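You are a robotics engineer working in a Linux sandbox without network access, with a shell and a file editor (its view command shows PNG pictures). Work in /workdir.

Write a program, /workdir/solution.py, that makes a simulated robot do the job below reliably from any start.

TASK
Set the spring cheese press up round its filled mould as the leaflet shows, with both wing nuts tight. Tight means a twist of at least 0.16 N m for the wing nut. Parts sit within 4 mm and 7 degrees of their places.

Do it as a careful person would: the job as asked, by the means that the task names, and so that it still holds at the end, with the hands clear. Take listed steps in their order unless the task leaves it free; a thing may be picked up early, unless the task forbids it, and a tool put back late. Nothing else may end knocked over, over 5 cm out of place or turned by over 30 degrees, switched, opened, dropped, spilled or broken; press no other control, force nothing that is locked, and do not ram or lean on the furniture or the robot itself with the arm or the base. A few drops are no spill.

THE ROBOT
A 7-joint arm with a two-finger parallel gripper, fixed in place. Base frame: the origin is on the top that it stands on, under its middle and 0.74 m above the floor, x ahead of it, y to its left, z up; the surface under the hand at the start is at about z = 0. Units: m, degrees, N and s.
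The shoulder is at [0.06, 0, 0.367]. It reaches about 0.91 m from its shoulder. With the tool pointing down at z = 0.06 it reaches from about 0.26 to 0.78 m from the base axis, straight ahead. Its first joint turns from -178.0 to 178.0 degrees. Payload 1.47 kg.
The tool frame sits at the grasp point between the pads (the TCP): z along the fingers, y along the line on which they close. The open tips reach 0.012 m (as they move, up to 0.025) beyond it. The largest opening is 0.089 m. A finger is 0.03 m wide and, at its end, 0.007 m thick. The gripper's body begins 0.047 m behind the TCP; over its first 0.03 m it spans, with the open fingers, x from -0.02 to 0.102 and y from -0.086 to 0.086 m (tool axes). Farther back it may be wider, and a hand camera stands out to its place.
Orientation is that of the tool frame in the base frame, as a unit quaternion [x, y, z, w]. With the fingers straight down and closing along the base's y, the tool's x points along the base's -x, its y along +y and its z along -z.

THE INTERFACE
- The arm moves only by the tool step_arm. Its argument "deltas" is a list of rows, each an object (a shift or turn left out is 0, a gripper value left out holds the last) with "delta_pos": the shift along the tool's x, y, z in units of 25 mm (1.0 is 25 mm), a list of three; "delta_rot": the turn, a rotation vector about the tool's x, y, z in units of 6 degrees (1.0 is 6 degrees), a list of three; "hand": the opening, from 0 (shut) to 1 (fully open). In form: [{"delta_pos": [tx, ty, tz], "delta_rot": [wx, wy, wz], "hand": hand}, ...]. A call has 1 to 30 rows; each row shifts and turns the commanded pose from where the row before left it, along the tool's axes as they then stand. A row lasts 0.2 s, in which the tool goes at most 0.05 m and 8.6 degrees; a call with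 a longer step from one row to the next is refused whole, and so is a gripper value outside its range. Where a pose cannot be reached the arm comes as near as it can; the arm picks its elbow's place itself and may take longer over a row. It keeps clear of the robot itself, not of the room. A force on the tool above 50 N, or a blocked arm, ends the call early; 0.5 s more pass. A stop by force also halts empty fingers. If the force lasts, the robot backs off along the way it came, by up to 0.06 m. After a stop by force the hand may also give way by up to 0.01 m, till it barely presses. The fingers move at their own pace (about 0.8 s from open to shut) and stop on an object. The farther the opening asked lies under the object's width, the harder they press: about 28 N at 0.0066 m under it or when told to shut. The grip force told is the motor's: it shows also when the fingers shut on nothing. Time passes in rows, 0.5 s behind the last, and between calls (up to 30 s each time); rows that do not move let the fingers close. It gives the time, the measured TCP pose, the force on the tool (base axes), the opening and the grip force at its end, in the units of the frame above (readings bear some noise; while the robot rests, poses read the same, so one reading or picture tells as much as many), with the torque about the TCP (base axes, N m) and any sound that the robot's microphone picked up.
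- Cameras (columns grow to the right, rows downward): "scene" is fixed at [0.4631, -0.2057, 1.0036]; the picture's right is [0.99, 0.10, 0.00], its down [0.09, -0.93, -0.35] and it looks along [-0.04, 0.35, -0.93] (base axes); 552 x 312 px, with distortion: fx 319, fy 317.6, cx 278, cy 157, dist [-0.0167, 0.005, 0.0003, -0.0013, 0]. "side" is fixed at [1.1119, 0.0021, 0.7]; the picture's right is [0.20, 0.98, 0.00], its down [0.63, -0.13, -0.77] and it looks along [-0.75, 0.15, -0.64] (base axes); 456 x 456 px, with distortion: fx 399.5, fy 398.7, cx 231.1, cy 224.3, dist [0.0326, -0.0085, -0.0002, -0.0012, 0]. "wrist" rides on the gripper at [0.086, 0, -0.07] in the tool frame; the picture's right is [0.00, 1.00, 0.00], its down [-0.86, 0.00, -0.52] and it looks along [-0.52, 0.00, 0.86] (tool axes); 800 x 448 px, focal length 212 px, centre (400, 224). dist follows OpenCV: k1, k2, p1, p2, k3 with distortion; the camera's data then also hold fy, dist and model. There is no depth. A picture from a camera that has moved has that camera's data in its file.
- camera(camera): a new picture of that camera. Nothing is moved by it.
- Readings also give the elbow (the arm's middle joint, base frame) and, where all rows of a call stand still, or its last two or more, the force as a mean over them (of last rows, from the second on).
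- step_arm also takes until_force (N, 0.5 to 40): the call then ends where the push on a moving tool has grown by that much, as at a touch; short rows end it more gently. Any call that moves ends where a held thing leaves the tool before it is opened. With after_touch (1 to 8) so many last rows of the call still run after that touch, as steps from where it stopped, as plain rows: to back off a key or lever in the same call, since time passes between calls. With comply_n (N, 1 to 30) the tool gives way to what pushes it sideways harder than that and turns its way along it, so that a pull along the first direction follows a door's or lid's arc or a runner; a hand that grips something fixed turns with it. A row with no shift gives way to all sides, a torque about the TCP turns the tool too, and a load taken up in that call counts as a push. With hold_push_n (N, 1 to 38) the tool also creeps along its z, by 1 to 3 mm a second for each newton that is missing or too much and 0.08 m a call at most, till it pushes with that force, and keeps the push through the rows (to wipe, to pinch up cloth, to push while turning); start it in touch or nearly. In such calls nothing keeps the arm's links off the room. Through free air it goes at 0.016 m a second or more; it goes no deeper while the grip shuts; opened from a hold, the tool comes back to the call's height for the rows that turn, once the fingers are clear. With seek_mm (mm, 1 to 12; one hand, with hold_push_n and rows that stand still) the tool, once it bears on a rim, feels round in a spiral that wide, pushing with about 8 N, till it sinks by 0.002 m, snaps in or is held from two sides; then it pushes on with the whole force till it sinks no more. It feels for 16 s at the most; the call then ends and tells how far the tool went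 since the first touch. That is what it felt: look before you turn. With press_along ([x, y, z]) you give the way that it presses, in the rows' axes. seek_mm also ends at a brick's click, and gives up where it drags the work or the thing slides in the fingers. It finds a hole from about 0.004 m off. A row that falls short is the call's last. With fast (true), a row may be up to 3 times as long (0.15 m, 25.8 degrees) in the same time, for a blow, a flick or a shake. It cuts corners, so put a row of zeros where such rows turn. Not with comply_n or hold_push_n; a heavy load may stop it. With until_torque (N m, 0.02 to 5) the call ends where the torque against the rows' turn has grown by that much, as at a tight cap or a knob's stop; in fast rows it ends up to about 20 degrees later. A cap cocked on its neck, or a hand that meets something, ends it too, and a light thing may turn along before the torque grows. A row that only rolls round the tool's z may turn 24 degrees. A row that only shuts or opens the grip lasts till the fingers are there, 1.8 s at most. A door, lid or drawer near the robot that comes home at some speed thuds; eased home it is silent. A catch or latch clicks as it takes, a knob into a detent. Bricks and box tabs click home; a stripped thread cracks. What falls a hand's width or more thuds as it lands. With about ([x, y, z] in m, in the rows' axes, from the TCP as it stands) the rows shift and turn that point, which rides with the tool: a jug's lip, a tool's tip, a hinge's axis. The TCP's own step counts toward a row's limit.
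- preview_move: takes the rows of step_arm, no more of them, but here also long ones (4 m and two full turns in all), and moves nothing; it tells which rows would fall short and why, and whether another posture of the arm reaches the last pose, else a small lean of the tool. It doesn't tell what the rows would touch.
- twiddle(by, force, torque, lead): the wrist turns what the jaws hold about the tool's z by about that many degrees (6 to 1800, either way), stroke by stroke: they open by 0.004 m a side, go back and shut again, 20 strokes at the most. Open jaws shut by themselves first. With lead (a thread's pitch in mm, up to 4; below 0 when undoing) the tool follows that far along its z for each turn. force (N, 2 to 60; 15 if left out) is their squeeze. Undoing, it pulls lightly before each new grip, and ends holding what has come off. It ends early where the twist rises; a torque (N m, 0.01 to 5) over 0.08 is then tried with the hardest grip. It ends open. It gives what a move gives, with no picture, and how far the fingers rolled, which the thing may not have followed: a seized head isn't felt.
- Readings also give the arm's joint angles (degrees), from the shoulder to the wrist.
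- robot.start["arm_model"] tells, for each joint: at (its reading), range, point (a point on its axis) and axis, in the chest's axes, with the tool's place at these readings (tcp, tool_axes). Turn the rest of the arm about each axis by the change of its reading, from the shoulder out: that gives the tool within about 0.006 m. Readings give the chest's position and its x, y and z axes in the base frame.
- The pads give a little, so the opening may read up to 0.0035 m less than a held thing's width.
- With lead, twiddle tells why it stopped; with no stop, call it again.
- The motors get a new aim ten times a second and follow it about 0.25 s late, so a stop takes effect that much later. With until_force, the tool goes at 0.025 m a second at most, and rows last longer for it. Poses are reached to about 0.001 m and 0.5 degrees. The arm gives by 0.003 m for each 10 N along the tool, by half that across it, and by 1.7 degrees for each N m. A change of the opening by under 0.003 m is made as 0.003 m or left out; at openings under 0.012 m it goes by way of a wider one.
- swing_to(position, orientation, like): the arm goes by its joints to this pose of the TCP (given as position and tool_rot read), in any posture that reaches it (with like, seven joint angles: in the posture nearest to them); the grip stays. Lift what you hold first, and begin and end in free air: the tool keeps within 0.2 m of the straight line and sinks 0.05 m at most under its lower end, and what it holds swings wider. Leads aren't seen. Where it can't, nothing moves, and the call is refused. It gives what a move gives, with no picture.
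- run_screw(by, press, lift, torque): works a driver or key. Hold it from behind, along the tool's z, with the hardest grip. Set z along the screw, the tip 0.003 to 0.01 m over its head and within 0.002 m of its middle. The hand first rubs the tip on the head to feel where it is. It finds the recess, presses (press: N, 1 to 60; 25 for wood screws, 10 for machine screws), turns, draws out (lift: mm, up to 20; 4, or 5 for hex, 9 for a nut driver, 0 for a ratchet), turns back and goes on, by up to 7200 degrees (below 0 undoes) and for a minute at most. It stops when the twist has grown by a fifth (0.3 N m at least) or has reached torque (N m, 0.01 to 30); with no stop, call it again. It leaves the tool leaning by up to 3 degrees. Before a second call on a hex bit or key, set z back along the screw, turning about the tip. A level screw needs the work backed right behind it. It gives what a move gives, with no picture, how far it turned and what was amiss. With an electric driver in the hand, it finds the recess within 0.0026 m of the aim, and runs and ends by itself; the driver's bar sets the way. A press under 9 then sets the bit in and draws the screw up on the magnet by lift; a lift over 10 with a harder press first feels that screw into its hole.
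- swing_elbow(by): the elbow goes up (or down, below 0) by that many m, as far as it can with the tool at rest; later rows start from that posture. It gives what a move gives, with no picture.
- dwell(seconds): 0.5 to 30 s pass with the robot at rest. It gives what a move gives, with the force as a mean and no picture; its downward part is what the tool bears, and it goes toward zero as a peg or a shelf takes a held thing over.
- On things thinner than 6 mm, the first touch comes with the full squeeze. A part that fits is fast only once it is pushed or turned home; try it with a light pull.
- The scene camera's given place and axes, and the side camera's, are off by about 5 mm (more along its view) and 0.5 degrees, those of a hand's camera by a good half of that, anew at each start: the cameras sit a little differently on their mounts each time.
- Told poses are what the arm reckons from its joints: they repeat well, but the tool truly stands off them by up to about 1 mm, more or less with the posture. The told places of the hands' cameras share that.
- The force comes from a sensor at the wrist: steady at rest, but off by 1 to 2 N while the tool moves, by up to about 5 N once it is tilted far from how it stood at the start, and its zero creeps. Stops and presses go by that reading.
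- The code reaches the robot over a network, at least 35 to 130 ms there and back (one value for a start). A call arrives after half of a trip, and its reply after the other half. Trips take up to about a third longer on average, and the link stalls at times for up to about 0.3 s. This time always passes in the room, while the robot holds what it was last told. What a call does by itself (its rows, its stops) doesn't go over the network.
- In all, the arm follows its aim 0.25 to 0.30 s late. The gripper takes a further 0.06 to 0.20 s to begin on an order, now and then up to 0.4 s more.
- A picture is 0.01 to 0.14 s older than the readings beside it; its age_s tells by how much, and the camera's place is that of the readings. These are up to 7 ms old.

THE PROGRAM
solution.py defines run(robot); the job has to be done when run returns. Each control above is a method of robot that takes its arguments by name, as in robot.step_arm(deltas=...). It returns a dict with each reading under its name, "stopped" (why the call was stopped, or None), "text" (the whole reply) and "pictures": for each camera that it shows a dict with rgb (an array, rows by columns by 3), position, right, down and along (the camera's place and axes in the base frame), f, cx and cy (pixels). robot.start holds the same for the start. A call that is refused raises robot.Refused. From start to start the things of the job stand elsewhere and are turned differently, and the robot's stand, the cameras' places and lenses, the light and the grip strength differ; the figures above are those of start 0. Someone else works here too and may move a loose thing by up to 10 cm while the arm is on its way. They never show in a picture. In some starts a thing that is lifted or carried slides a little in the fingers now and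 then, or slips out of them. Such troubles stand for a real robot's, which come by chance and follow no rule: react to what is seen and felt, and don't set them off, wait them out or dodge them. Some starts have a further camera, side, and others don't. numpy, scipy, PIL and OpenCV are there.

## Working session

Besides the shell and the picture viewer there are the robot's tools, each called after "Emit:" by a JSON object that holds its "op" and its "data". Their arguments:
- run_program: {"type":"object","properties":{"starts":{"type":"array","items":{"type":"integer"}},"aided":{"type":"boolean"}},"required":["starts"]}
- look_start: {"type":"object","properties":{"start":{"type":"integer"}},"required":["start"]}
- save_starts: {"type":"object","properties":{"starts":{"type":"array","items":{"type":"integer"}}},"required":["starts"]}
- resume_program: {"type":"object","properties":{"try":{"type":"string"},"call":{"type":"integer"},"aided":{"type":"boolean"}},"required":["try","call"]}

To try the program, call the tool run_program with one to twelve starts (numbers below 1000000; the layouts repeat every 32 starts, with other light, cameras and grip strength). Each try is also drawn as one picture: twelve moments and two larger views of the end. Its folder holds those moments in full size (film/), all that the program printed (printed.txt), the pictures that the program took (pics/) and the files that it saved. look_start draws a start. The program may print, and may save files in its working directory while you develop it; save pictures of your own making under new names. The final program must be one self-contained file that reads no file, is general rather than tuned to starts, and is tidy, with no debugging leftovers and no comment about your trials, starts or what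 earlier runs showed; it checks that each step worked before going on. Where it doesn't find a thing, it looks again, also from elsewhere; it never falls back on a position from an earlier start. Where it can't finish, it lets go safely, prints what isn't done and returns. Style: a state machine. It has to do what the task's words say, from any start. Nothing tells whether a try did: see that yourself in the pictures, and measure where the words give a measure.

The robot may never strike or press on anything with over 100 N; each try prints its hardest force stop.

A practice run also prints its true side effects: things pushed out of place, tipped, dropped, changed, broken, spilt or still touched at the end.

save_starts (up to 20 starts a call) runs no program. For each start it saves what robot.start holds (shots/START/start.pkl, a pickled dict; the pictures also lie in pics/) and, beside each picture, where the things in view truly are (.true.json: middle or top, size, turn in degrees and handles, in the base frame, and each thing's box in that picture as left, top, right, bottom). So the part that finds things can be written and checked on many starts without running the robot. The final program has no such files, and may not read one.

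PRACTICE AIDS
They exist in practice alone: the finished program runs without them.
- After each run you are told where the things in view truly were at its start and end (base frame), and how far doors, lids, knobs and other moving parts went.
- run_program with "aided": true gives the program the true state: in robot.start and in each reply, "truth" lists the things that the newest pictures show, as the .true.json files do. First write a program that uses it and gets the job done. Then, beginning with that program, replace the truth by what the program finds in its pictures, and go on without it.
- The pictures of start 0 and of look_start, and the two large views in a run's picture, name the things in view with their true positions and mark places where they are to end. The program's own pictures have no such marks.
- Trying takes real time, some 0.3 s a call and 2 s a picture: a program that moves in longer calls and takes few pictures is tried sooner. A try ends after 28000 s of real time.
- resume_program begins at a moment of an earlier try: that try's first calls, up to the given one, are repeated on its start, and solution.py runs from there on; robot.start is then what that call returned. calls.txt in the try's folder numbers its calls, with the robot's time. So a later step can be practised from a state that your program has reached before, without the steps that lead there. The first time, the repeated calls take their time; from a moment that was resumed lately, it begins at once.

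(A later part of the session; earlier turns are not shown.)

```bash
cd /workdir; cat src/a_geo.py src/b_arm.py
```

```text
"""Sets a spring cheese press up round its mould and tightens both wing nuts.

Every part is found with the hand's camera, by fitting a model of its shape to the pictures. Grasps and arm
postures are chosen against a model of the obstacles. A state machine (Job) works through the leaflet's steps,
checks each one, and fetches a part again if it was moved or has slipped.
"""
import itertools
from dataclasses import dataclass, field

import cv2
import numpy as np
from scipy import ndimage, optimize, spatial
from scipy.spatial.transform import Rotation

MM = 1e-3
UP = np.array([0.0, 0.0, 1.0])
FLAT = np.array([1.0, 1.0, 0.0])


class Setback(Exception):
    """A step did not work; it may be tried again."""


# ---------------------------------------------------------------- geometry

def rot(vector):
    return cv2.Rodrigues(np.asarray(vector, float))[0]


def rotvec(R):
    return Rotation.from_matrix(R).as_rotvec()


def spin(degrees):
    return rot(UP * np.radians(degrees))


def tipped(yaw, lean):
    """Axes whose x heads for yaw and whose z leans from the upright by lean."""
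    return spin(yaw) @ rot([np.radians(lean), 0, 0])


def level(degrees):
    return spin(degrees)[:, 0]


def heading(vector):
    return np.degrees(np.arctan2(vector[1], vector[0]))


def wrap(degrees, period=360):
    return (degrees + period / 2) % period - period / 2


def apart(a, b):
    return float(np.hypot(a[0] - b[0], a[1] - b[1]))


def down(yaw, tilt=0):
    """Tool axes: x heads for yaw, and the fingers lean from straight down toward x by tilt."""
    return spin(yaw) @ np.diag([1.0, -1.0, -1.0]) @ rot([0, np.radians(tilt), 0])


@dataclass
class Pose:
    p: np.ndarray
    R: np.ndarray = field(default_factory=lambda: np.eye(3))

    def __matmul__(self, other):
        return Pose(self(other.p), self.R @ other.R)

    def __call__(self, points):
        return np.asarray(points) @ self.R.T + self.p

    def inverse(self):
        return Pose(-self.p @ self.R, self.R.T)

    def shifted(self, shift):
        return Pose(self.p + shift, self.R)

    def turned(self, turn, about):
        return Pose(about + turn @ (self.p - about), turn @ self.R)

    @property
    def yaw(self):
        return heading(self.R[:, 0])

    @property
    def lean(self):
        return np.degrees(np.arccos(np.clip(self.R[2, 2], -1, 1)))


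# ---------------------------------------------------------------- the press

@dataclass(frozen=True)
class Kind:
    """A part's size. Its frame lies in the middle of its underside, with z up and x along its length."""
    name: str
    length: float
    width: float
    height: float
    held_width: float = 0    # of the place where the jaws take it
    opening: float = 0       # of the jaws on their way to it
    tips_at: float = 0       # height of the finger tips on it
    mouth: float = 0         # height at which it meets what it is fitted to
    seat: float = 0          # height of its underside in the finished press
    leans: tuple = (0,)      # with which it can rest on the table

    @property
    def is_round(self):
        return self.length == self.width

    def hull(self):
        """Points round the part's bottom, its shoulder and its top."""
        if self.is_round:
            angles = np.linspace(0, 2 * np.pi, 16, endpoint=False)
            outline = np.c_[np.cos(angles), np.sin(angles)] * self.width / 2
        else:
            outline = np.array([(x * self.length, y * self.width)
                                for x in np.linspace(-0.5, 0.5, 11) for y in (-0.5, 0.5)])
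        top = outline * {FOLLOWER: 2 * KNOB_RADIUS / self.width, NUT: (1, 0.25)}.get(self, 1)
        rings = ((outline, 0), (outline, min(SHOULDER, self.height)), (top, self.height))
        return np.vstack([np.insert(points, 2, height, axis=1) for points, height in rings])


BASE = Kind("base", 0.230, 0.144, 0.032)
DISH = Kind("drip dish", 0.108, 0.108, 0.020, 0.005, 0.024, 0.009, 0.042, 0.032)
MOULD = Kind("mould", 0.084, 0.084, 0.072, 0.084, 0.089, 0.040, 0.041, 0.035)
FOLLOWER = Kind("follower", 0.076, 0.076, 0.044, 0.034, 0.052, 0.024, 0.107, 0.081)
BAR = Kind("cross bar", 0.216, 0.030, 0.018, 0.030, 0.048, 0.005, 0.193, 0.125, (0, 90))
SPRING = Kind("spring", 0.015, 0.015, 0.028, 0.015, 0.032, 0.006, 0.193, 0.143, (0, 90))
COLLAR = Kind("collar", 0.024, 0.024, 0.009, 0.024, 0.040, 0.0015, 0.193, 0.171)
NUT = Kind("wing nut", 0.042, 0.016, 0.021, 0.016, 0.034, 0.003, 0.193, 0.188, (0, 90, 121))
LEAFLET = Kind("leaflet", 0.420, 0.193, 0.265)

ROD_AT, ROD_RADIUS, ROD_TOP = 0.088, 0.004, 0.193
PEG_AT = 0.043
PITCH = 1.25 * MM
KNOB_RADIUS = 0.017
SHOULDER = 0.012          # height of the follower's disc, and of a nut's boss
WING_ROLL = 17            # degrees by which a lying nut can roll before a wing meets the table
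LEAFLET_RUN = 0.165


def resting(kind, spot, R):
    """The pose, with the given axes, of a part that touches the table and has its middle over a spot."""
    return Pose((spot - R[:, 2] * kind.height / 2) * FLAT - UP * (kind.hull() @ R[2]).min(), R)


def ways_to_rest(kind, spot):
    """Poses that a small part may have at a spot, in steps of 45 degrees."""
    return [resting(kind, spot, tipped(yaw, lean)) for lean in kind.leans
            for yaw in range(0, (45 if kind.is_round else 180) if lean == 0 else (180 if kind.is_round else 360), 45)]


def ways_to_lean(kind, spot, yaw):
    """Poses of a large part that rests on the table at one side and on something else at the other."""
    turns = [rot(level(yaw + side) * np.arctan2(rise, kind.length if side % 180 else kind.width))
             for rise in (0.02, 0.04) for side in range(0, 360, 45 if kind.is_round else 90)]
    poses = [resting(kind, spot, turn @ tipped(yaw, lean)) for lean in kind.leans for turn in turns]
    return [pose for pose in poses if pose.lean < 100]


@dataclass(eq=False)
class Part:
    kind: Kind
    pose: Pose = None
    rod: int = 0             # -1 or 1 for a part that goes on one rod
    at_press: Pose = None    # where it last was, once it has been brought to the press
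    fitted: bool = False
    tight: bool = False
    turned: float = 0        # degrees by which a nut has been run down

    @property
    def upright(self):
        return self.pose.lean < 45

    @property
    def middle(self):
        return self.pose(UP * self.kind.height / 2)

    @property
    def on_table(self):
        return self.middle[2] < max(self.kind.height, 0.02)

    def at_rest(self):
        """The nearest pose in which the part rests on the table."""
        lean = min(self.kind.leans, key=lambda lean: abs(lean - self.pose.lean))
        return resting(self.kind, self.middle, tipped(heading(self.pose.R[:, 2]) + 90 if lean else self.pose.yaw, lean))

    def off_rest(self):
        """The motion from that pose to the one that it has; it is none unless the part lies on something."""
        return self.pose @ self.at_rest().inverse()

    def solids(self):
        kind, pose = self.kind, self.pose
        top = pose(kind.hull())[:, 2].max()
        if not self.upright:
            return [slab(Pose(self.middle, pose.R), kind.length + 4 * MM, kind.height + 4 * MM, top)]
        if kind is BASE:
            return [slab(pose, kind.length, kind.width, top)] + \
                [post(pose([side * ROD_AT, 0, 0]), ROD_RADIUS, ROD_TOP) for side in (-1, 1)] + \
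                [post(pose([x * PEG_AT, y * PEG_AT, 0]), 0.003, 0.041) for x in (-1, 1) for y in (-1, 1)]
        if kind is FOLLOWER:
            return [post(pose.p, kind.width / 2, pose.p[2] + SHOULDER), post(pose.p, KNOB_RADIUS, top)]
        return [post(pose.p, kind.width / 2, top) if kind.is_round else slab(pose, kind.length, kind.width, top)]


# ---------------------------------------------------------------- obstacles

def post(at, radius, top):
    return at[0], at[1], 0, 0, 0, radius, top


def slab(pose, length, width, top):
    return pose.p[0], pose.p[1], np.radians(pose.yaw), length / 2, width / 2, 0, top


STAND_PLATE = slab(Pose(np.array([0.003, 0.045, 0])), 0.266, 0.340, 0.100)
STAND_FOOT = post((0, 0), 0.11, 0.07)    # the plate juts out over it, and low parts can get under the plate
STAND_POST = post((-0.09, 0.17), 0.045, 1.0)
ARM_FOOT = post((0.06, 0), 0.065, 0.45)
LINK_OBSTACLES = (STAND_PLATE, post((-0.09, 0.17), 0.005, 1.0))    # the robot itself gives the post its berth
LAST_AZIMUTH = 85         # the forearm is clear of the post up to here


def gaps(solids, points):
    """Distance of each point from the nearest solid. A solid is a rounded box that rises from the table."""
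    x, y, yaw, a, b, radius, top = np.array(solids).T
    dx, dy = points[..., :1] - x, points[..., 1:2] - y
    u = np.abs(dx * np.cos(yaw) + dy * np.sin(yaw)) - a
    v = np.abs(dy * np.cos(yaw) - dx * np.sin(yaw)) - b
    beside = np.hypot(np.maximum(u, 0), np.maximum(v, 0)) + np.minimum(np.maximum(u, v), 0) - radius
    above = points[..., 2:] - top
    outside = np.hypot(np.maximum(beside, 0), np.maximum(above, 0))
    return (outside + np.minimum(np.maximum(beside, above), 0)).min(-1)


class World:
    """Where things are believed to be."""

    def __init__(self):
        self.base, self.leaflet = Part(BASE), Part(LEAFLET)
        self.steps = [Part(kind) for kind in (DISH, MOULD, FOLLOWER, BAR)] + \
            [Part(kind, rod=rod) for kind in (SPRING, COLLAR, NUT) for rod in (1, -1)]
        self.mould, self.nuts = self.steps[1], self.steps[-2:]
        self.bare_spots = np.zeros((0, 4))    # places on the table, each with the radius that is seen to be clear

    def known(self, but=()):
        return [part for part in [self.base] + self.steps if part.pose is not None and part not in but]

    def seat(self, part):
        if part.kind is FOLLOWER and self.mould.fitted:
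            return self.mould.pose @ Pose(UP * (FOLLOWER.seat - MOULD.seat))
        return self.base.pose @ Pose(np.array([part.rod * ROD_AT, 0, part.kind.seat]))

    def seated(self, part):
        """Whether a part is in its place; a nut may be anywhere on its way down the thread."""
        seat = self.seat(part)
        above, lowest = part.pose.p[2] - seat.p[2], (-13 if part.kind is NUT else -4) * MM
        return apart(part.pose.p, seat.p) < 3.3 * MM and part.pose.lean < 6 and lowest < above < 4 * MM

    def place(self, part, pose):
        """Notes a part's pose; what is fitted to the base goes with it."""
        if part is self.base and part.pose is not None:
            for other in self.steps:
                if other.fitted:
                    other.pose = pose @ part.pose.inverse() @ other.pose
        part.pose = pose

    def backdrop(self):
        """The wall behind the leaflet, and the back corners of the table with their crockery."""
        pose = self.leaflet.pose
        if pose is None:
            return []
        return [slab(pose @ Pose(np.array([0, 0.62, 0])), 3, 1, 2)] + \
            [slab(pose @ Pose(np.array([side * 0.7, 0, 0])), 0.4, 0.24, 0.2) for side in (-1, 1)]

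    def room(self, balls, but=(), fixed=(STAND_PLATE, STAND_POST, ARM_FOOT)):
        """The least distance of balls (..., n, 4) from everything on the table."""
        points = balls[..., :3]
        solids = [solid for part in self.known(but) for solid in part.solids()]
        gap = gaps(solids + self.backdrop() + list(fixed), points)
        pose = self.leaflet.pose
        if pose is not None:
            slope = np.array([0, -LEAFLET.height, LEAFLET_RUN]) / np.hypot(LEAFLET.height, LEAFLET_RUN)
            face = (pose.inverse()(points) + [0, LEAFLET.width / 2, 0]) @ slope
            card = gaps([slab(pose, LEAFLET.length, LEAFLET.width, LEAFLET.height)], points)
            gap = np.minimum(gap, np.maximum(card, face))
        return (gap - balls[..., 3]).min(-1)


# ---------------------------------------------------------------- the robot's shape

FULL_OPENING = 0.089
PAD_HALF = 0.015


def tip_reach(opening):
    return np.interp(opening, [0, 0.022, 0.045, 0.067, 0.089], [0.0242, 0.025, 0.0233, 0.019, 0.012])


def finger_balls(opening):
    tip, pad = tip_reach(opening), opening / 2
    rows = [(0.0115, pad + 0.0035, tip - 0.0035, 0.0035), (0.010, pad + 0.005, tip - 0.015, 0.005),
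            (0.009, pad + 0.007, tip - 0.030, 0.007), (0.007, pad + 0.011, tip - 0.046, 0.011),
            (0.006, pad + 0.026, tip - 0.061, 0.013), (0.006, 0.046 + 0.31 * opening, -0.068, 0.014)]
    return np.array([(i * x, side * y, z, r) for x, y, z, r in rows for i in (-1, 0, 1) for side in (-1, 1)])


PALM_BALLS = np.array(
    [(x, y, -0.055, 0.008) for x in (-0.013, 0, 0.013) for y in np.linspace(-0.042, 0.042, 7)] +
    [(0, y, z, r) for y in (-0.026, 0, 0.026) for z, r in ((-0.078, 0.028), (-0.100, 0.031))] +
    [(0, y, -0.128, 0.039) for y in (-0.015, 0.015)] +
    [(0, 0, z, 0.046) for z in np.linspace(-0.16, -0.26, 5)] +
    [(-0.040, y, z, 0.018) for y in (-0.010, 0.010) for z in (-0.098, -0.122)] +
    [(0.086, 0, -0.072, 0.021), (0.066, 0, -0.092, 0.011), (0.048, 0, -0.108, 0.011),
     (0, 0.048, -0.162, 0.014)])


def carried(balls, pose):
    return np.c_[pose(balls[:, :3]), balls[:, 3]]


class Kinematics:
    """The arm's chain of joints; angles are in radians."""
    TURN_SCALE = 0.3

    def __init__(self, start):
        model, chest = start["arm_model"], np.array(start["chest position"])
        self.at, self.limits = np.radians(model["at"]), np.radians(model["range"])
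        self.points = np.array(model["point"]) + chest
        self.axes = np.array(model["axis"]) / np.linalg.norm(model["axis"], axis=1)[:, None]
        self.tool = Pose(np.array(model["tcp"]) + chest,
                         Rotation.from_matrix(np.transpose(model["tool_axes"])).as_matrix())
        self.shoulder = self.points[1]

    def azimuth(self, point):
        return heading(point - self.shoulder)

    def around(self, azimuth, radius, height):
        return self.shoulder * FLAT + radius * level(azimuth) + UP * height

    def chain(self, q):
        link, points, axes = Pose(np.zeros(3)), [], []
        for point, axis, change in zip(self.points, self.axes, q - self.at):
            points.append(link(point))
            axes.append(link.R @ axis)
            turn = rot(axis * change)
            link = link @ Pose(point - turn @ point, turn)
        return link @ self.tool, np.array(points), np.array(axes)

    def forward(self, q):
        return self.chain(q)[0]

    def link_balls(self, q):
        _, points, axes = self.chain(q)
        elbow, wrist = points[3], points[5]
        balls = [(*(wrist - axes[4] * back), 0.055) for back in (0.06, 0.12, 0.18, 0.24, 0.30)]
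        balls += [(*(wrist + axes[5] * side - axes[4] * back), 0.05) for side in (-0.05, 0, 0.05) for back in (0, 0.06)]
        return np.array(balls + [(*elbow, 0.085)])

    def toward(self, q, pose, weights=1.0):
        """One least-motion step toward a pose: new joints, the error before it, and the Jacobian."""
        now, points, axes = self.chain(q)
< truncated lines 366-376 >
...])))
        q = np.radians(np.clip([azimuth - 0.8 * elbow, 25, elbow, 115, 0, 40, roll], -170, 170))
        for _ in range(40):
            q, error, _ = self.toward(q, pose, np.array([1, 1, 0, 1, 0.5, 1, 1]))
            if error < 0.3 * MM:
                return q
        return None

    def glide(self, q, shift):
        """Joints after a straight shift as the robot makes it (None if out of reach), and how freely it goes."""
        start, freedom = self.forward(q), 1.0
        for part in np.linspace(0, 1, 2 + int(np.linalg.norm(shift) / 0.02)):
            for _ in range(3):
                q, error, J = self.toward(q, start.shifted(shift * part))
            if error > MM:
                return None, 0
            freedom = min(freedom, np.linalg.svd(J, compute_uv=False)[-1])
        return q, freedom

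    def stand_upper_arm(self, q):
        """A posture near q in which the upper arm is upright and the tool points down."""
        return np.array([np.radians(self.azimuth(self.forward(q).p)) - q[2], 0, q[2], q[3], 0, np.pi - q[3], q[6]])


# ---------------------------------------------------------------- moving

class Arm:
    """The robot's controls, in terms of poses in the base frame."""

    def __init__(self, robot):
        self.robot, self.kin = robot, Kinematics(robot.start)
        self.read(robot.start)
        self.aim = self.pose

    def read(self, reply):
        self.pose = Pose(np.array(reply["position"], float), Rotation.from_quat(reply["tool_rot"]).as_matrix())
        self.q = np.radians(reply["joint angles"])
        self.force, self.torque = np.array(reply["wrist_force"]), np.array(reply["torque"])
        self.width, self.stopped = reply["width"], reply["stopped"]

    def follow(self, poses, **options):
        """Goes through the poses, one a row. Returns whether it got to the last one."""
        for first in range(0, len(poses), 30):
            rows = []
            for pose in poses[first:first + 30]:
                step, self.aim = self.aim.inverse() @ pose, pose
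                rows.append({"delta_pos": (step.p / 0.025).tolist(),
                             "delta_rot": (np.degrees(rotvec(step.R)) / 6).tolist()})
            self.read(self.robot.step_arm(deltas=rows, **options))
            if self.stopped or "hold_push_n" in options:
                self.aim = self.pose
            if self.stopped:
                return False
        return np.linalg.norm(self.pose.p - self.aim.p) < 4 * MM

    def move(self, goal, pace=0.03, **options):
        """Goes straight to a pose, by pace metres a row at the most."""
        start, turn = self.aim, rotvec(goal.R @ self.aim.R.T)
        count = int(max(np.linalg.norm(goal.p - start.p) / pace, np.degrees(np.linalg.norm(turn)) / 6)) + 1
        parts = np.arange(1, count + 1) / count
        return self.follow([Pose(start.p + (goal.p - start.p) * t, rot(turn * t) @ start.R) for t in parts], **options)

    def shift(self, shift, pace=0.03, **options):
        return self.move(self.aim.shifted(shift), pace, **options)

    def twist(self, degrees, about, pace=22, **options):
        """Turns clockwise round the upright line through a point."""
        count = int(abs(degrees) / pace) + 1
        parts = np.arange(1, count + 1) / count
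        return self.follow([self.aim.turned(spin(-degrees * t), about) for t in parts], **options)

    def swing(self, q, goal=None):
        """Goes by the joints to a posture, in legs short enough to stay on the direct way."""
        start, lengths = self.q, [45, 28, 18, 10, 60]    # of a leg; if one is refused, the next is tried
        while lengths:
            legs = int(np.abs(q - start)[:6].max() / np.radians(lengths[0])) + 1
            posture = start + (q - start) / legs
            pose = goal if goal is not None and legs == 1 else self.kin.forward(posture)
            try:
                self.read(self.robot.swing_to(position=pose.p.tolist(), like=np.degrees(posture).tolist(),
                                              orientation=Rotation.from_matrix(pose.R).as_quat().tolist()))
            except self.robot.Refused:
                lengths.pop(0)
                continue
            start, self.aim = posture, self.pose if self.stopped else pose
            if self.stopped:
                raise Setback(self.stopped)
            if legs == 1:
                return
        raise Setback("the arm finds no way there")

    def set_jaws(self, opening):
        self.read(self.robot.step_arm(deltas=[{"hand": float(np.clip(opening / FULL_OPENING, 0, 1))}]))

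    def rest(self):
        self.read(self.robot.dwell(seconds=0.5))

    def picture(self):
        return self.robot.camera(camera="wrist")["pictures"]["wrist"]


# ---------------------------------------------------------------- planning

@dataclass
class Option:
    """A pose that the hand might take, and the way to it."""
    pose: Pose
    opening: float
    cost: float = 0.0
    width: float = 0.0       # of the part between the jaws
    give: float = 0.0        # by which they may shut further on it
    rise: float = 0.10       # the hand comes down to the pose from this far above it
    above: np.ndarray = None  # the joints up there

    def grips(self, width):
        """Whether jaws that have shut to this width are on the part."""
        return self.width - self.give - 4 * MM < width < self.width + 4 * MM


def pinch(yaw, tilt, point, width, most_rise, inset=PAD_HALF):
    """The tool pose for a grip over a point, with the lowest corner of the finger tips at the point's height.

    Tilted tips slope up from that corner. They pass over the point inset along, but no more than most_rise higher."""
    slope = np.sin(np.radians(abs(tilt)))
    inset = min(inset, most_rise / max(slope, 1e-6))
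    R = down(yaw, tilt)
    tips = point + UP * inset * slope + R[:, 0] * np.sign(tilt) * (PAD_HALF - inset)
    return Pose(tips - R[:, 2] * tip_reach(width), R)


class Planner:
    TILTS = (0, -10, 10, -20, 20, -30, 30, 38, -40, 46, -50, 55)
    LEAST_ROOM, GOOD_ROOM = 3 * MM, 20 * MM

    def __init__(self, kin, world):
        self.kin, self.world = kin, world
        self.random = np.random.default_rng(0)
        self.variety = 0         # by which costs are blurred, and narrower ways allowed

    def grasps(self, part):
        """Ways to take a part from above."""
        kind, pose, options = part.kind, part.at_rest(), []

        def add(yaw, tilt, point, width, opening, most_rise, cost=0.0, give=0.0):
            tool, cost = pinch(yaw, tilt, point, width, most_rise), cost + abs(tilt) / 10
            options.append(Option(tool, opening, cost, width, give))
            if opening > width + 0.012:
                options.append(Option(tool, width + 0.009, cost + 2, width, give))

        alongs = (0, -30, 30, -55, 55, -70, 70, -85, 85) if kind is BAR else (0,)
        places = [(along * MM * level(pose.yaw), abs(along) / 15) for along in alongs]
        for tilt in self.TILTS:
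            if not part.upright:
                axis = heading(pose.R[:, 2])
                for yaw in (axis, axis + 180):
                    if kind is not BAR:
                        add(yaw, tilt, pose(UP * 0.016) * FLAT, kind.length, kind.length + 0.016, 2 * MM)
                    between_wings = NUT.height - SHOULDER if kind is NUT else 0
                    for aside, cost in places:
                        add(yaw + 90, tilt, part.middle * FLAT + aside, kind.height, kind.height + 0.018, 6 * MM,
                            cost + 1 + abs(tilt) / 10, between_wings)
                continue
            for yaw in range(0, 360, 15) if kind.is_round else (pose.yaw, pose.yaw + 180):
                if kind is DISH:
                    places = [(side * (DISH.width / 2 - 1.5 * MM) * level(yaw + 90), 0) for side in (-1, 1)]
                for aside, cost in places:
                    add(yaw, tilt, pose.p + UP * kind.tips_at + aside, kind.held_width, kind.opening,
                        min(5 * MM, kind.height / 4), cost)
        return self.brought_to(part, options)

    def righting_grasps(self, part):
        """Ways to take a lying part so that a tilt of the hand stands it up; the fingers leave its underside free."""
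        kind, pose = part.kind, part.at_rest()
        if kind is BAR:
            edge = pose(UP * kind.height / 2) + UP * 5 * MM
            options = [Option(pinch(pose.yaw + turn, 0, edge, kind.height, 0), kind.height + 0.018, width=kind.height)
                       for turn in (0, 180)]
            return self.brought_to(part, options)
        options = []
        for tilt in (0,) if kind is NUT else (-20, -25):
            R = down(heading(pose.R[:, 2]), tilt)
            tips = pose(UP * 0.022) * FLAT + UP * PAD_HALF * np.sin(np.radians(-tilt))
            tool = Pose(tips - R[:, 2] * tip_reach(kind.length), R)
            options.append(Option(tool, kind.length + 0.012, width=kind.length))
        return self.brought_to(part, options)

    def brought_to(self, part, options):
        """Takes grasps that suit a part at rest to where it really is, and draws the fingers back off the table."""
        motion = part.off_rest()
        for option in options:
            tool = motion @ option.pose
            fingers = carried(finger_balls(option.opening), tool)
            back = max(0, (fingers[:, 3] - fingers[:, 2]).max()) / motion.R[2, 2]
            option.pose, option.cost = tool.shifted(motion.R[:, 2] * back), option.cost + back / MM
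        return options

    def placings(self, part, hold, seat, yaws):
        """Ways to bring a held part to a seat; hold is its pose in the tool frame."""
        kind = part.kind
        rise = max(kind.mouth, ROD_TOP if kind in (DISH, MOULD) else 0) + 0.03 - kind.seat
        opening = min(kind.held_width + 0.012, FULL_OPENING)
        return [Option((seat @ hold.inverse()).turned(spin(yaw), seat.p), opening, rise=rise) for yaw in yaws]

    def rank(self, options, part=None, but=()):
        """Drops options that bring the hand too near to something, and sorts the rest by cost."""
        fingers = np.array([carried(finger_balls(option.opening), option.pose) for option in options])
        palms = np.array([carried(PALM_BALLS, option.pose) for option in options])
        over_table = (palms[..., 2] - palms[..., 3]).min(-1)
        room = np.minimum(self.world.room(fingers, [part, *but]),
                          np.minimum(self.world.room(palms, but) - 3 * MM, over_table))
        for option, gap in zip(options, room):
            option.cost += max(0, self.GOOD_ROOM - gap) / (4 * MM) + self.variety * self.random.random()
        return sorted((option for option, gap in zip(options, room) if gap > self.LEAST_ROOM),
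                      key=lambda option: option.cost)

    def posture(self, option):
        """Finds the arm's posture for an option. Returns its added cost, which is infinite if there is none."""
        least = np.inf
        for elbow in (0, 60, -60) if np.linalg.norm(option.pose(-0.247 * UP) - self.kin.shoulder) < 0.725 else ():
            q = self.kin.solve(option.pose, elbow) if least > 2.5 else None
            if q is None:
                continue
            above, freedom = self.kin.glide(q, UP * option.rise)
            if freedom < (0.06 if q[3] > np.pi / 2 else 0.025):
                continue
            links = np.array([self.kin.link_balls(q), self.kin.link_balls(above)])
            room = min(self.world.room(links, fixed=LINK_OBSTACLES).min(), (links[..., 2] - links[..., 3]).min())
            berth = (gaps([STAND_POST], links[:, -1, :3]) - links[:, -1, 3]).min()
            roll = max(abs(q[6]), abs(above[6])) / np.radians(160)
            cost = abs(elbow) / 40 + 0.1 / freedom + 2 * roll ** 4 + max(0, 4 - berth / 0.01)
            if room > 0.012 and berth > 0 and cost < least:
                option.above, least = above, cost
        return least

    def best(self, options, part=None, but=(), suits=lambda option: True):
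        chosen, least = None, np.inf
        for option in self.rank(options, part, but) if options else ():
            if option.cost + 1 > least:
                break
            extra = self.posture(option)
            if option.cost + extra < least and suits(option):
                chosen, least = option, option.cost + extra
        return chosen

    def room_along(self, postures, balls, but):
        """The least room that the hand (balls, in the tool frame) and the arm have on a way through joint space."""
        hands, links = [], []
        for a, b in zip(postures, postures[1:]):
            for t in np.linspace(0, 1, 2 + int(np.abs(b - a).max() / np.radians(2))):
                hands.append(carried(balls, self.kin.forward(a + (b - a) * t)))
                links.append(self.kin.link_balls(a + (b - a) * t))
        hands, links = np.array(hands), np.array(links)
        over_table = min((group[..., 2] - group[..., 3]).min() for group in (hands, links))
        return min(self.world.room(hands, but).min(), self.world.room(links, but, LINK_OBSTACLES).min(), over_table)

    def aloft(self, q):
        """A posture high over the table, on the same side of the robot as q and with the hand headed alike."""
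        kin, pose = self.kin, self.kin.forward(q)
        place = kin.around(min(kin.azimuth(pose.p), LAST_AZIMUTH), 0.42, 0.36)
        return [kin.solve(Pose(place, down(heading(np.cross(UP, pose.R[:, 1])))))]

    def outward(self, q):
        """A posture farther out than q, if that has the hand close to the robot."""
        kin, place = self.kin, self.kin.forward(q).p
        shift = level(min(kin.azimuth(place), LAST_AZIMUTH)) * 0.14
        return [kin.glide(q, shift)[0]] if apart(place, kin.shoulder) < 0.28 else []

    def route(self, q, goal, balls, but):
        """The lowest clear way from one posture to another: the rise at its start and end, and the postures between."""
        kin, routes = self.kin, []
        heights = (0, 0.14, 0.20, 0.26, 0.30, 0.34)
        for height, detour in [*itertools.product(heights, (None, self.outward)), *((z, self.aloft) for z in heights)]:
            rises = [max(0, height - kin.forward(end).p[2]) for end in (q, goal)]
            (first, _), (last, _) = kin.glide(q, UP * rises[0]), kin.glide(goal, UP * rises[1])
            if first is None or last is None:
                continue
            middle = detour(first) + detour(last) if detour else []
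            if (middle or not detour) and all(posture is not None for posture in middle):
                room = self.room_along([first, *middle, last], balls, but)
                routes.append((room, rises, middle + [last]))
                if room > 0.025:
                    return routes[-1][1:]
        if routes and max(route[0] for route in routes) > max(1, 8 - 3 * self.variety) * MM:
            return max(routes, key=lambda route: route[0])[1:]
        raise Setback("there is no clear way for the arm")
```

```bash
cd /workdir; cat src/d_job.py
```

```text
# ---------------------------------------------------------------- the job

TIGHT = 0.23              # N m, with a margin over the twist that is asked
FIRST_TURN = 120          # degrees, with which a nut takes the thread
STROKE_OPENING = 0.056    # clears the wings
LOOKOUT = 0.33            # a height at which the hand is above everything on the table
# Turn from the base's azimuth, reach, roll and tilt of the hand.
VIEWPOINTS = ((-35, 0.36, -60, 0), (-30, 0.43, 0, 31), (0, 0.46, 0, 31), (30, 0.43, 0, 31), (35, 0.36, 60, 0))


class Job:
    """The state machine. Each state is a method that returns the next state, or None at the end."""
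    MOST_SETBACKS = 8        # in one step
    MOST_STATES = 500
    MOST_GRASPS = 8

    def __init__(self, robot):
        self.robot, self.world, self.arm = robot, World(), Arm(robot)
        self.planner, self.eyes = Planner(self.arm.kin, self.world), Eyes(self.arm, self.world)
        self.part = None      # the part being worked on
        self.hold = None      # its pose in the tool frame while it is held
        self.grasp = None     # how it is taken
        self.then = None      # the state that follows the grasp
        self.fitting = None   # how it is put in
        self.setbacks = self.grasps = self.surveys = 0

    def run(self):
        state, steps = self.look_round, itertools.count()
        while state is not None and self.setbacks < self.MOST_SETBACKS + 3:
            if self.setbacks >= self.MOST_SETBACKS or next(steps) > self.MOST_STATES:
                state = self.finish
            try:
                trace("STATE", state.__name__, self.part and self.part.kind.name)
                state = state()
            except (Setback, self.robot.Refused, ValueError, cv2.error) as trouble:
                trace("SETBACK", trouble)
                print(f"{state.__name__}: {trouble}")
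                self.count_setbacks(self.setbacks + 1)
                state = self.recover
        undone = [f"{part.kind.name} not fitted" for part in self.world.steps if not part.fitted] + \
            ["wing nut not tight" for nut in self.world.nuts if not nut.tight]
        print("Not done: " + ", ".join(undone) if undone else "The press is set up, and both wing nuts are tight.")

    def count_setbacks(self, count):
        """With each setback in a step, fainter sightings and other ways are given a turn."""
        self.setbacks, self.planner.variety, self.eyes.strictness = count, count / 2, 0.9 ** count

    # ------------------------------------------------------------ going places

    def travel(self, goal, q):
        """Takes the hand, with what it holds, to a pose in free air."""
        arm = self.arm
        balls, but = np.vstack([finger_balls(arm.width), PALM_BALLS]), []
        if self.hold is not None:
            points = self.hold(self.part.kind.hull())
            balls, but = np.vstack([balls, np.c_[points, np.zeros(len(points))]]), [self.part]
        (rise, fall), postures = self.planner.route(arm.q, q, balls, but)
        if rise > MM and not arm.shift(UP * rise) and self.hold is not None:
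            self.check_hold()
        for posture in postures[:-1]:
            arm.swing(posture)
        arm.swing(postures[-1], goal.shifted(UP * fall))
        if fall > MM:
            self.go(goal)

    def go(self, goal, pace=0.03, **options):
        if not self.arm.move(goal, pace, **options):
            raise Setback(self.arm.stopped or "the hand did not get there")

    def go_above(self, option):
        self.travel(option.pose.shifted(UP * option.rise), option.above)

    def look_from(self, options):
        """A list with the view from the best of the options; it is empty if none of them is within reach."""
        option = self.planner.best(options)
        if option is None:
            return []
        self.go_above(option)
        return [self.eyes.look()]

    # ------------------------------------------------------------ holding

    def squeezed(self):
        """The opening that is asked of the jaws for a firm grip."""
        return max(0.0, self.grasp.width - self.grasp.give - 0.012)

    def holding(self):
        return self.hold is not None and self.arm.width > self.squeezed() + MM

    def check_hold(self):
        if not self.holding() or not self.grasp.grips(self.arm.width):
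            raise Setback(f"the {self.part.kind.name} has slipped")

    def let_go(self, opening, rise, slide_out=0.0):
        self.part.pose, self.hold = self.arm.pose @ self.hold, None
        self.arm.set_jaws(opening)
        if slide_out:
            self.arm.shift(-self.arm.aim.R[:, 2] * slide_out, 4 * MM)
        self.arm.shift(UP * rise)

    def best_fitting(self, hold):
        part, seat = self.part, self.world.seat(self.part)
        options = self.planner.placings(part, hold, seat, (0, 180) if part.kind is BAR else range(0, 360, 15))
        if part.kind is NUT:    # the wrist alone has to start the thread
            azimuth = self.arm.kin.azimuth(seat.p)
            options = [option for option in options
                       if option.pose.lean > 165 and wrap(azimuth - option.pose.yaw) < 155 - FIRST_TURN]
        for option in options:
            option.cost = 2 * abs(option.pose.R[:, 1] @ seat.R[:, 1]) if part.rod else 0
        nested = [other for other in self.world.steps if other.kind is MOULD and part.kind is FOLLOWER]
        return self.planner.best(options, but=[part] + nested)

    def best_setting_down(self, attitudes):
        """Where and how to put the held part on a bare spot of the table, in one of the given (axes, cost)."""
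        kind, world, kin = self.part.kind, self.world, self.arm.kin
        spots, margins = world.bare_spots[:, :3], world.bare_spots[:, 3]
        room = np.minimum(world.room(np.c_[spots, 0 * margins][:, None], [self.part]), margins) - kind.length / 2
        ways = [abs(apart(spot, kin.shoulder) - 0.52) / 0.05 + apart(spot, world.base.pose.p) / 0.1 for spot in spots]
        costs = ways + np.maximum(0, 0.14 - room) / 0.02
        good = [index for index in np.argsort(costs) if room[index] > 0.02 and kin.azimuth(spots[index]) < LAST_AZIMUTH]
        options = [Option(resting(kind, spots[index], spin(yaw) @ R) @ self.hold.inverse(),
                          min(self.grasp.width + 0.012, FULL_OPENING), costs[index] + cost)
                   for index in good[:12] for R, cost in attitudes for yaw in range(0, 360, 30)]
        return self.planner.best(options, but=[self.part])

    def set_down(self, attitudes=(), slide_out=0.0):
        """Puts the held part on a bare spot, or else back where it was taken."""
        option = self.best_setting_down(attitudes or [(self.part.at_rest().R, 0)]) or self.grasp
        self.go_above(option)
        if self.arm.move(option.pose.shifted(UP * 0.025), until_force=8):
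            self.arm.move(option.pose.shifted(-UP * MM), 2 * MM, until_force=3)
        self.let_go(option.opening, option.rise, slide_out)

    def over_seat(self, height):
        """The tool pose, headed as it is now, that holds the part upright over its seat at a height."""
        seat, now = self.world.seat(self.part), self.arm.aim @ self.hold
        yaw = now.yaw + wrap(seat.yaw - now.yaw, 180) if self.part.kind is BAR else now.yaw
        return Pose(seat.p * FLAT + UP * height, spin(yaw)) @ self.hold.inverse()

    def held_height(self):
        return (self.arm.pose @ self.hold).p[2]

    # ------------------------------------------------------------ states: finding

    def look_round(self):
        """Finds the base and the leaflet, from above everything and close to the robot."""
        arm, kin, world = self.arm, self.arm.kin, self.world
        arm.set_jaws(FULL_OPENING)
        arm.shift(UP * max(0, LOOKOUT - arm.pose.p[2]))
        views, start = [self.eyes.look()], kin.azimuth(arm.pose.p)
        middle, roll = np.clip(start, -25, 25) + (0, 15, -15)[self.setbacks % 3], np.copysign(155, arm.q[6])
        if arm.q[1] > 0 and abs(arm.q[2]) > np.radians(45):    # with the elbow out sideways the hand would sag
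            arm.swing(kin.stand_upper_arm(arm.q))
        for turn in (-45, 0, 45)[::1 if start < middle else -1]:
            pose = Pose(kin.around(middle + turn, 0.38, LOOKOUT), down(middle + turn - roll))
            q = kin.solve(pose)
            if q is not None:
                arm.swing(q, pose)
                views.append(self.eyes.look())
        self.eyes.get_bearings(views)
        trace("  FOUND", world)
        for part in (world.base, world.leaflet):
            if part.pose is None:
                raise Setback(f"the {part.kind.name} is not in sight")
        return self.survey

    def survey(self):
        """Looks over the table from several places round the base, other ones each time."""
        arm, kin = self.arm, self.arm.kin
        arm.set_jaws(FULL_OPENING)
        views, middle = [self.eyes.look()], kin.azimuth(self.world.base.pose.p)
        aside = (0, 1, -1)[self.surveys % 3]
        self.surveys += 1
        for turn, reach, roll, tilt in VIEWPOINTS[::1 if kin.azimuth(arm.pose.p) < middle else -1]:
            azimuth = min(middle + turn + 12 * aside, LAST_AZIMUTH)
            pose = Pose(kin.around(azimuth, reach, 0.31), down(azimuth + roll + 25 * aside, tilt))
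            views += self.look_from([Option(pose, FULL_OPENING, rise=0)])
        self.eyes.search(views)
        return self.choose

    def choose(self):
        """Takes up the first step of the leaflet that is not done."""
        world = self.world
        todo = [part for part in world.steps if not part.fitted]
        if not todo:
            return self.tighten
        self.part = todo[0]
        if any(part.pose is None for part in todo) and self.surveys < 3:
            return self.survey
        if self.part.pose is None:
            raise Setback(f"the {self.part.kind.name} is not in sight")
        return self.plan

    # ------------------------------------------------------------ states: fetching

    def plan(self):
        """Chooses a grasp to fit the part, else to stand it up, else to move it somewhere better."""
        part, planner = self.part, self.planner
        self.grasps += 1
        if self.grasps > self.MOST_GRASPS:
            self.grasps = 0
            raise Setback(f"the {part.kind.name} cannot be taken the right way")
        if part.upright:
            self.then = self.carry
            self.grasp = planner.best(planner.grasps(part), part,
                                      suits=lambda option: self.best_fitting(option.pose.inverse() @ part.pose))
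        else:
            self.then = self.stand_up
            self.grasp = planner.best(planner.righting_grasps(part), part)
        if self.grasp is None:
            self.then = self.relocate
            self.grasp = planner.best(planner.grasps(part), part)
        if self.grasp is None:
            raise Setback(f"there is no room to take the {part.kind.name}")
        return self.pick

    def pick(self):
        arm, part, grasp = self.arm, self.part, self.grasp
        arm.set_jaws(grasp.opening)
        self.go_above(grasp)
        pose = grasp.pose
        for rise in (max(0.03, part.kind.height - part.kind.tips_at + 0.012), 0):
            before = part.pose
            self.eyes.find(part, self.eyes.look())
            turn = 0 if part.kind.is_round and part.upright else wrap(part.pose.yaw - before.yaw)
            tilt = (before.inverse() @ part.pose).lean
            if apart(before.p, part.pose.p) > 8 * MM or abs(turn) > 12 or tilt > (12 if part.rod else 7):
                return self.plan
            pose = pose.turned(spin(turn), before.p).shifted((part.pose.p - before.p) * FLAT)
            self.go(pose.shifted(part.off_rest().R[:, 2] * rise), until_force=8)
        if part.kind is NUT and not part.upright:    # a wing may lie on the table, so the tips go right down to it
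            arm.move(pose.shifted(-UP * 5 * MM), 1.5 * MM, until_force=3)
        arm.set_jaws(self.squeezed())
        if not grasp.grips(arm.width):
            arm.set_jaws(grasp.opening)
            raise Setback(f"the jaws missed the {part.kind.name}")
        self.hold = arm.pose.inverse() @ part.pose
        if part.on_table:
            part.at_press = None
        self.go(arm.aim.shifted(UP * 0.025), 0.015)
        overhang = 0.02 - gaps([STAND_PLATE], part.pose(part.kind.hull())).min()
        if overhang > 0:
            self.go(arm.aim.shifted(level(heading(part.pose.p - [*STAND_PLATE[:2], 0])) * 1.4 * overhang))
        self.check_hold()
        return self.then

    def relocate(self):
        self.set_down()
        self.eyes.find(self.part, self.eyes.look())
        return self.plan

    def stand_up(self):
        """Tips the lying part most of the way onto its underside; its weight does the rest."""
        part = self.part
        leans = (90,) if part.pose.lean > 105 else {BAR: (40, 45), SPRING: (0, 5, 10), NUT: (15, 20, 25)}[part.kind]
        self.set_down([(tipped(part.pose.yaw, lean), lean / 3) for lean in leans], 0.02 * (part.kind is BAR))
        if part.pose.lean < 60:
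            part.pose = Pose(part.pose.p * FLAT, spin(part.pose.yaw))
        self.eyes.find(part, self.eyes.look())
        return self.plan

    def carry(self):
        self.fitting = self.best_fitting(self.hold)
        if self.fitting is None:
            raise Setback(f"there is no room to fit the {self.part.kind.name}")
        self.go_above(self.fitting)
        return self.align

    # ------------------------------------------------------------ states: fitting

    def align(self):
        """Sees the base and the held part in one picture, and brings the part over its seat."""
        base = self.world.base
        for height in (0.015, 0.004):
            self.check_hold()
            view, before = self.eyes.look(), base.pose
            self.hold = self.eyes.in_hand(self.part, self.hold, view)
            self.eyes.find(base, view)
            if apart(before.p, base.pose.p) > 8 * MM or abs(wrap(base.pose.yaw - before.yaw)) > 5:
                return self.carry
            if (self.arm.pose @ self.hold).lean > 20:
                raise Setback(f"the {self.part.kind.name} has turned in the fingers")
            self.go(self.over_seat(self.part.kind.mouth + height), until_force=8)
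            self.part.at_press = self.arm.pose @ self.hold
        return self.enter

    def enter(self):
        """Lowers the held part through the mouth of its seat, feeling round for the way in if it catches."""
        arm, kind = self.arm, self.part.kind
        inside = max(kind.mouth - 6 * MM, kind.seat)
        ahead = heading(np.cross(UP, arm.pose.R[:, 1]))
        probes = [(0, 0)] + [(radius, angle) for radius, count in ((1.3, 6), (2.6, 10), (3.9, 14))
                             for angle in np.arange(count) * 360 / count]
        for radius, angle in sorted(probes, key=lambda probe: probe[0] * (2 - abs(level(probe[1])[0]))):
            self.check_hold()
            aside = level(ahead + angle) * radius * MM
            arm.move(self.over_seat(kind.mouth + 3 * MM).shifted(aside))
            arm.move(self.over_seat(inside - MM).shifted(aside), MM, until_force=7)
            trace("LOWER", radius, angle, (arm.pose @ self.hold).p, arm.force)
            if self.held_height() < inside + 2 * MM:
                return self.start_thread if kind is NUT else self.lower
            arm.shift(UP * 4 * MM)
        raise Setback(f"the {kind.name} does not go in")

    def lower(self):
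        """Takes the part down to its seat and lets go; on the rods it may slide the rest of the way."""
        arm, seat = self.arm, self.part.kind.seat
        for _ in range(3):
            if self.held_height() > seat + 8 * MM:
                arm.shift(UP * (seat + 6 * MM - self.held_height()), 5 * MM, until_force=10)
            if seat + 2 * MM < self.held_height() < seat + 8 * MM:
                arm.shift(UP * (seat - MM - self.held_height()), 1.5 * MM, until_force=4)
        self.let_go(self.fitting.opening, self.fitting.rise)
        return self.check_fit

    def start_thread(self):
        self.arm.twist(FIRST_TURN, (self.arm.pose @ self.hold).p, pace=12, hold_push_n=4)
        self.let_go(STROKE_OPENING, 0.04)
        return self.check_fit

    def check_fit(self):
        self.part.at_press = self.part.pose
        return self.note_fit if self.eyes.on_seat(self.part, self.eyes.look()) else self.inspect

    def inspect(self):
        """Looks for the part on the press from several sides; if it is out of its place there, it is taken again."""
        part, seat, views = self.part, self.world.seat(self.part), []
        over = seat.p * FLAT + UP * (ROD_TOP + 0.045)
        self.arm.set_jaws(FULL_OPENING)
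        for side in self.planner.random.uniform(0, 120) + np.array([0, 120, 240]):
            part.pose = part.at_press
            options = [Option(Pose(over, down(side + turn, tilt)), FULL_OPENING, (abs(turn) + abs(tilt)) / 20, rise=0)
                       for turn in (0, -30, 30) for tilt in (0, -20, 20)]
            for view in self.look_from(options):
                if self.eyes.on_seat(part, view):
                    return self.note_fit
                views.append(view)
        if views and self.eyes.find_on_press(part, [part.at_press, seat], views):
            return self.note_fit if self.world.seated(part) else self.plan
        return self.survey

    def note_fit(self):
        self.part.fitted, self.grasps = True, 0
        self.count_setbacks(0)
        return self.choose

    # ------------------------------------------------------------ states: tightening

    def tighten(self):
        """Runs the nuts down by turns, so that the cross bar stays level."""
        loose = [nut for nut in self.world.nuts if not nut.tight]
        if not loose:
            return self.finish
        self.part = min(loose, key=lambda nut: nut.turned)
        if self.part.turned > 20 * 360:
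            raise Setback("the wing nut does not get tight")
        return self.run_down

    def run_down(self):
        """Turns a nut by its boss, about half a turn at a stroke, till it meets the collar."""
        arm, nut = self.arm, self.part
        azimuth = arm.kin.azimuth(self.world.seat(nut).p)

        def grip(yaw):
            height = nut.pose.p[2] + 4 * MM + tip_reach(NUT.width)
            return Pose(self.world.seat(nut).p * FLAT + UP * height, down(yaw + wrap(nut.pose.yaw - yaw, 180)))

        option = Option(grip(azimuth + 45), STROKE_OPENING, rise=0.04)
        if self.planner.posture(option) == np.inf:
            raise Setback("the wing nut is out of reach")
        arm.set_jaws(STROKE_OPENING)
        self.go_above(option)
        nut.at_press = nut.pose
        if not self.eyes.on_seat(nut, self.eyes.look()):
            nut.pose = nut.at_press
            if self.setbacks > 1:
                nut.fitted = False
                raise Setback("the wing nut is not seen on its rod")
        self.go(grip(option.pose.yaw), until_force=6)
        axis = arm.aim.p * FLAT
        for stroke in range(4):
            if stroke:
                arm.twist(-180, axis)
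            arm.set_jaws(0)
            if abs(arm.width - NUT.width) > 3 * MM:
                arm.set_jaws(STROKE_OPENING)
                raise Setback("the jaws missed the wing nut")
            start = wrap(arm.aim.yaw - azimuth)
            free = arm.twist(start + 90, axis, pace=12, until_torque=0.1)
            nut.tight = not free and self.snug(axis)
            turned = start - wrap(arm.pose.yaw - azimuth)
            trace("STROKE", nut.rod, arm.torque, arm.force, arm.width, nut.tight, round(turned))
            nut.pose, nut.turned = Pose(nut.pose.p - UP * PITCH * turned / 360, spin(arm.pose.yaw)), nut.turned + turned
            axis = axis + arm.force * FLAT * 0.03 * MM
            arm.set_jaws(STROKE_OPENING)
            if not free:
                break
        arm.shift(UP * 0.04)
        return self.tighten

    def snug(self, axis):
        """Turns on in small steps, in which the pads come to bear on the wings. Returns whether the nut is tight."""
        for _ in range(22):
            self.arm.twist(2.5, axis)
            trace("SNUG", self.arm.torque, self.arm.force, self.arm.width)
            if self.arm.torque[2] > TIGHT:
                return True
        return False

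    # ------------------------------------------------------------ states: trouble and the end

    def get_clear(self):
        """Lifts the hand off whatever it is at."""
        arm = self.arm
        arm.rest()
        if not self.holding():
            self.hold = None
        top = ROD_TOP if gaps(self.world.base.solids(), arm.pose.p) < 0.25 else 0.08
        arm.aim = arm.pose
        arm.shift(UP * np.clip(top + 0.07 - arm.pose.p[2], 0, 0.25), 0.015)

    def recover(self):
        if self.world.base.pose is not None:
            self.get_clear()
        if self.hold is not None:
            if self.setbacks == 1 and self.then == self.carry:
                return self.carry
            self.set_down()
            self.part.at_press = None
        if self.world.base.pose is None or self.world.leaflet.pose is None:
            return self.look_round
        lost_at_press = self.part and self.part.at_press and not self.part.fitted
        return self.inspect if lost_at_press else self.survey

    def finish(self):
        """Leaves the hand empty and clear of the press."""
        if self.world.base.pose is not None:
            self.get_clear()
        if self.hold is not None:
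            self.set_down()
        self.arm.shift(UP * max(0, 0.32 - self.arm.pose.p[2]))


def run(robot):
    Job(robot).run()
```

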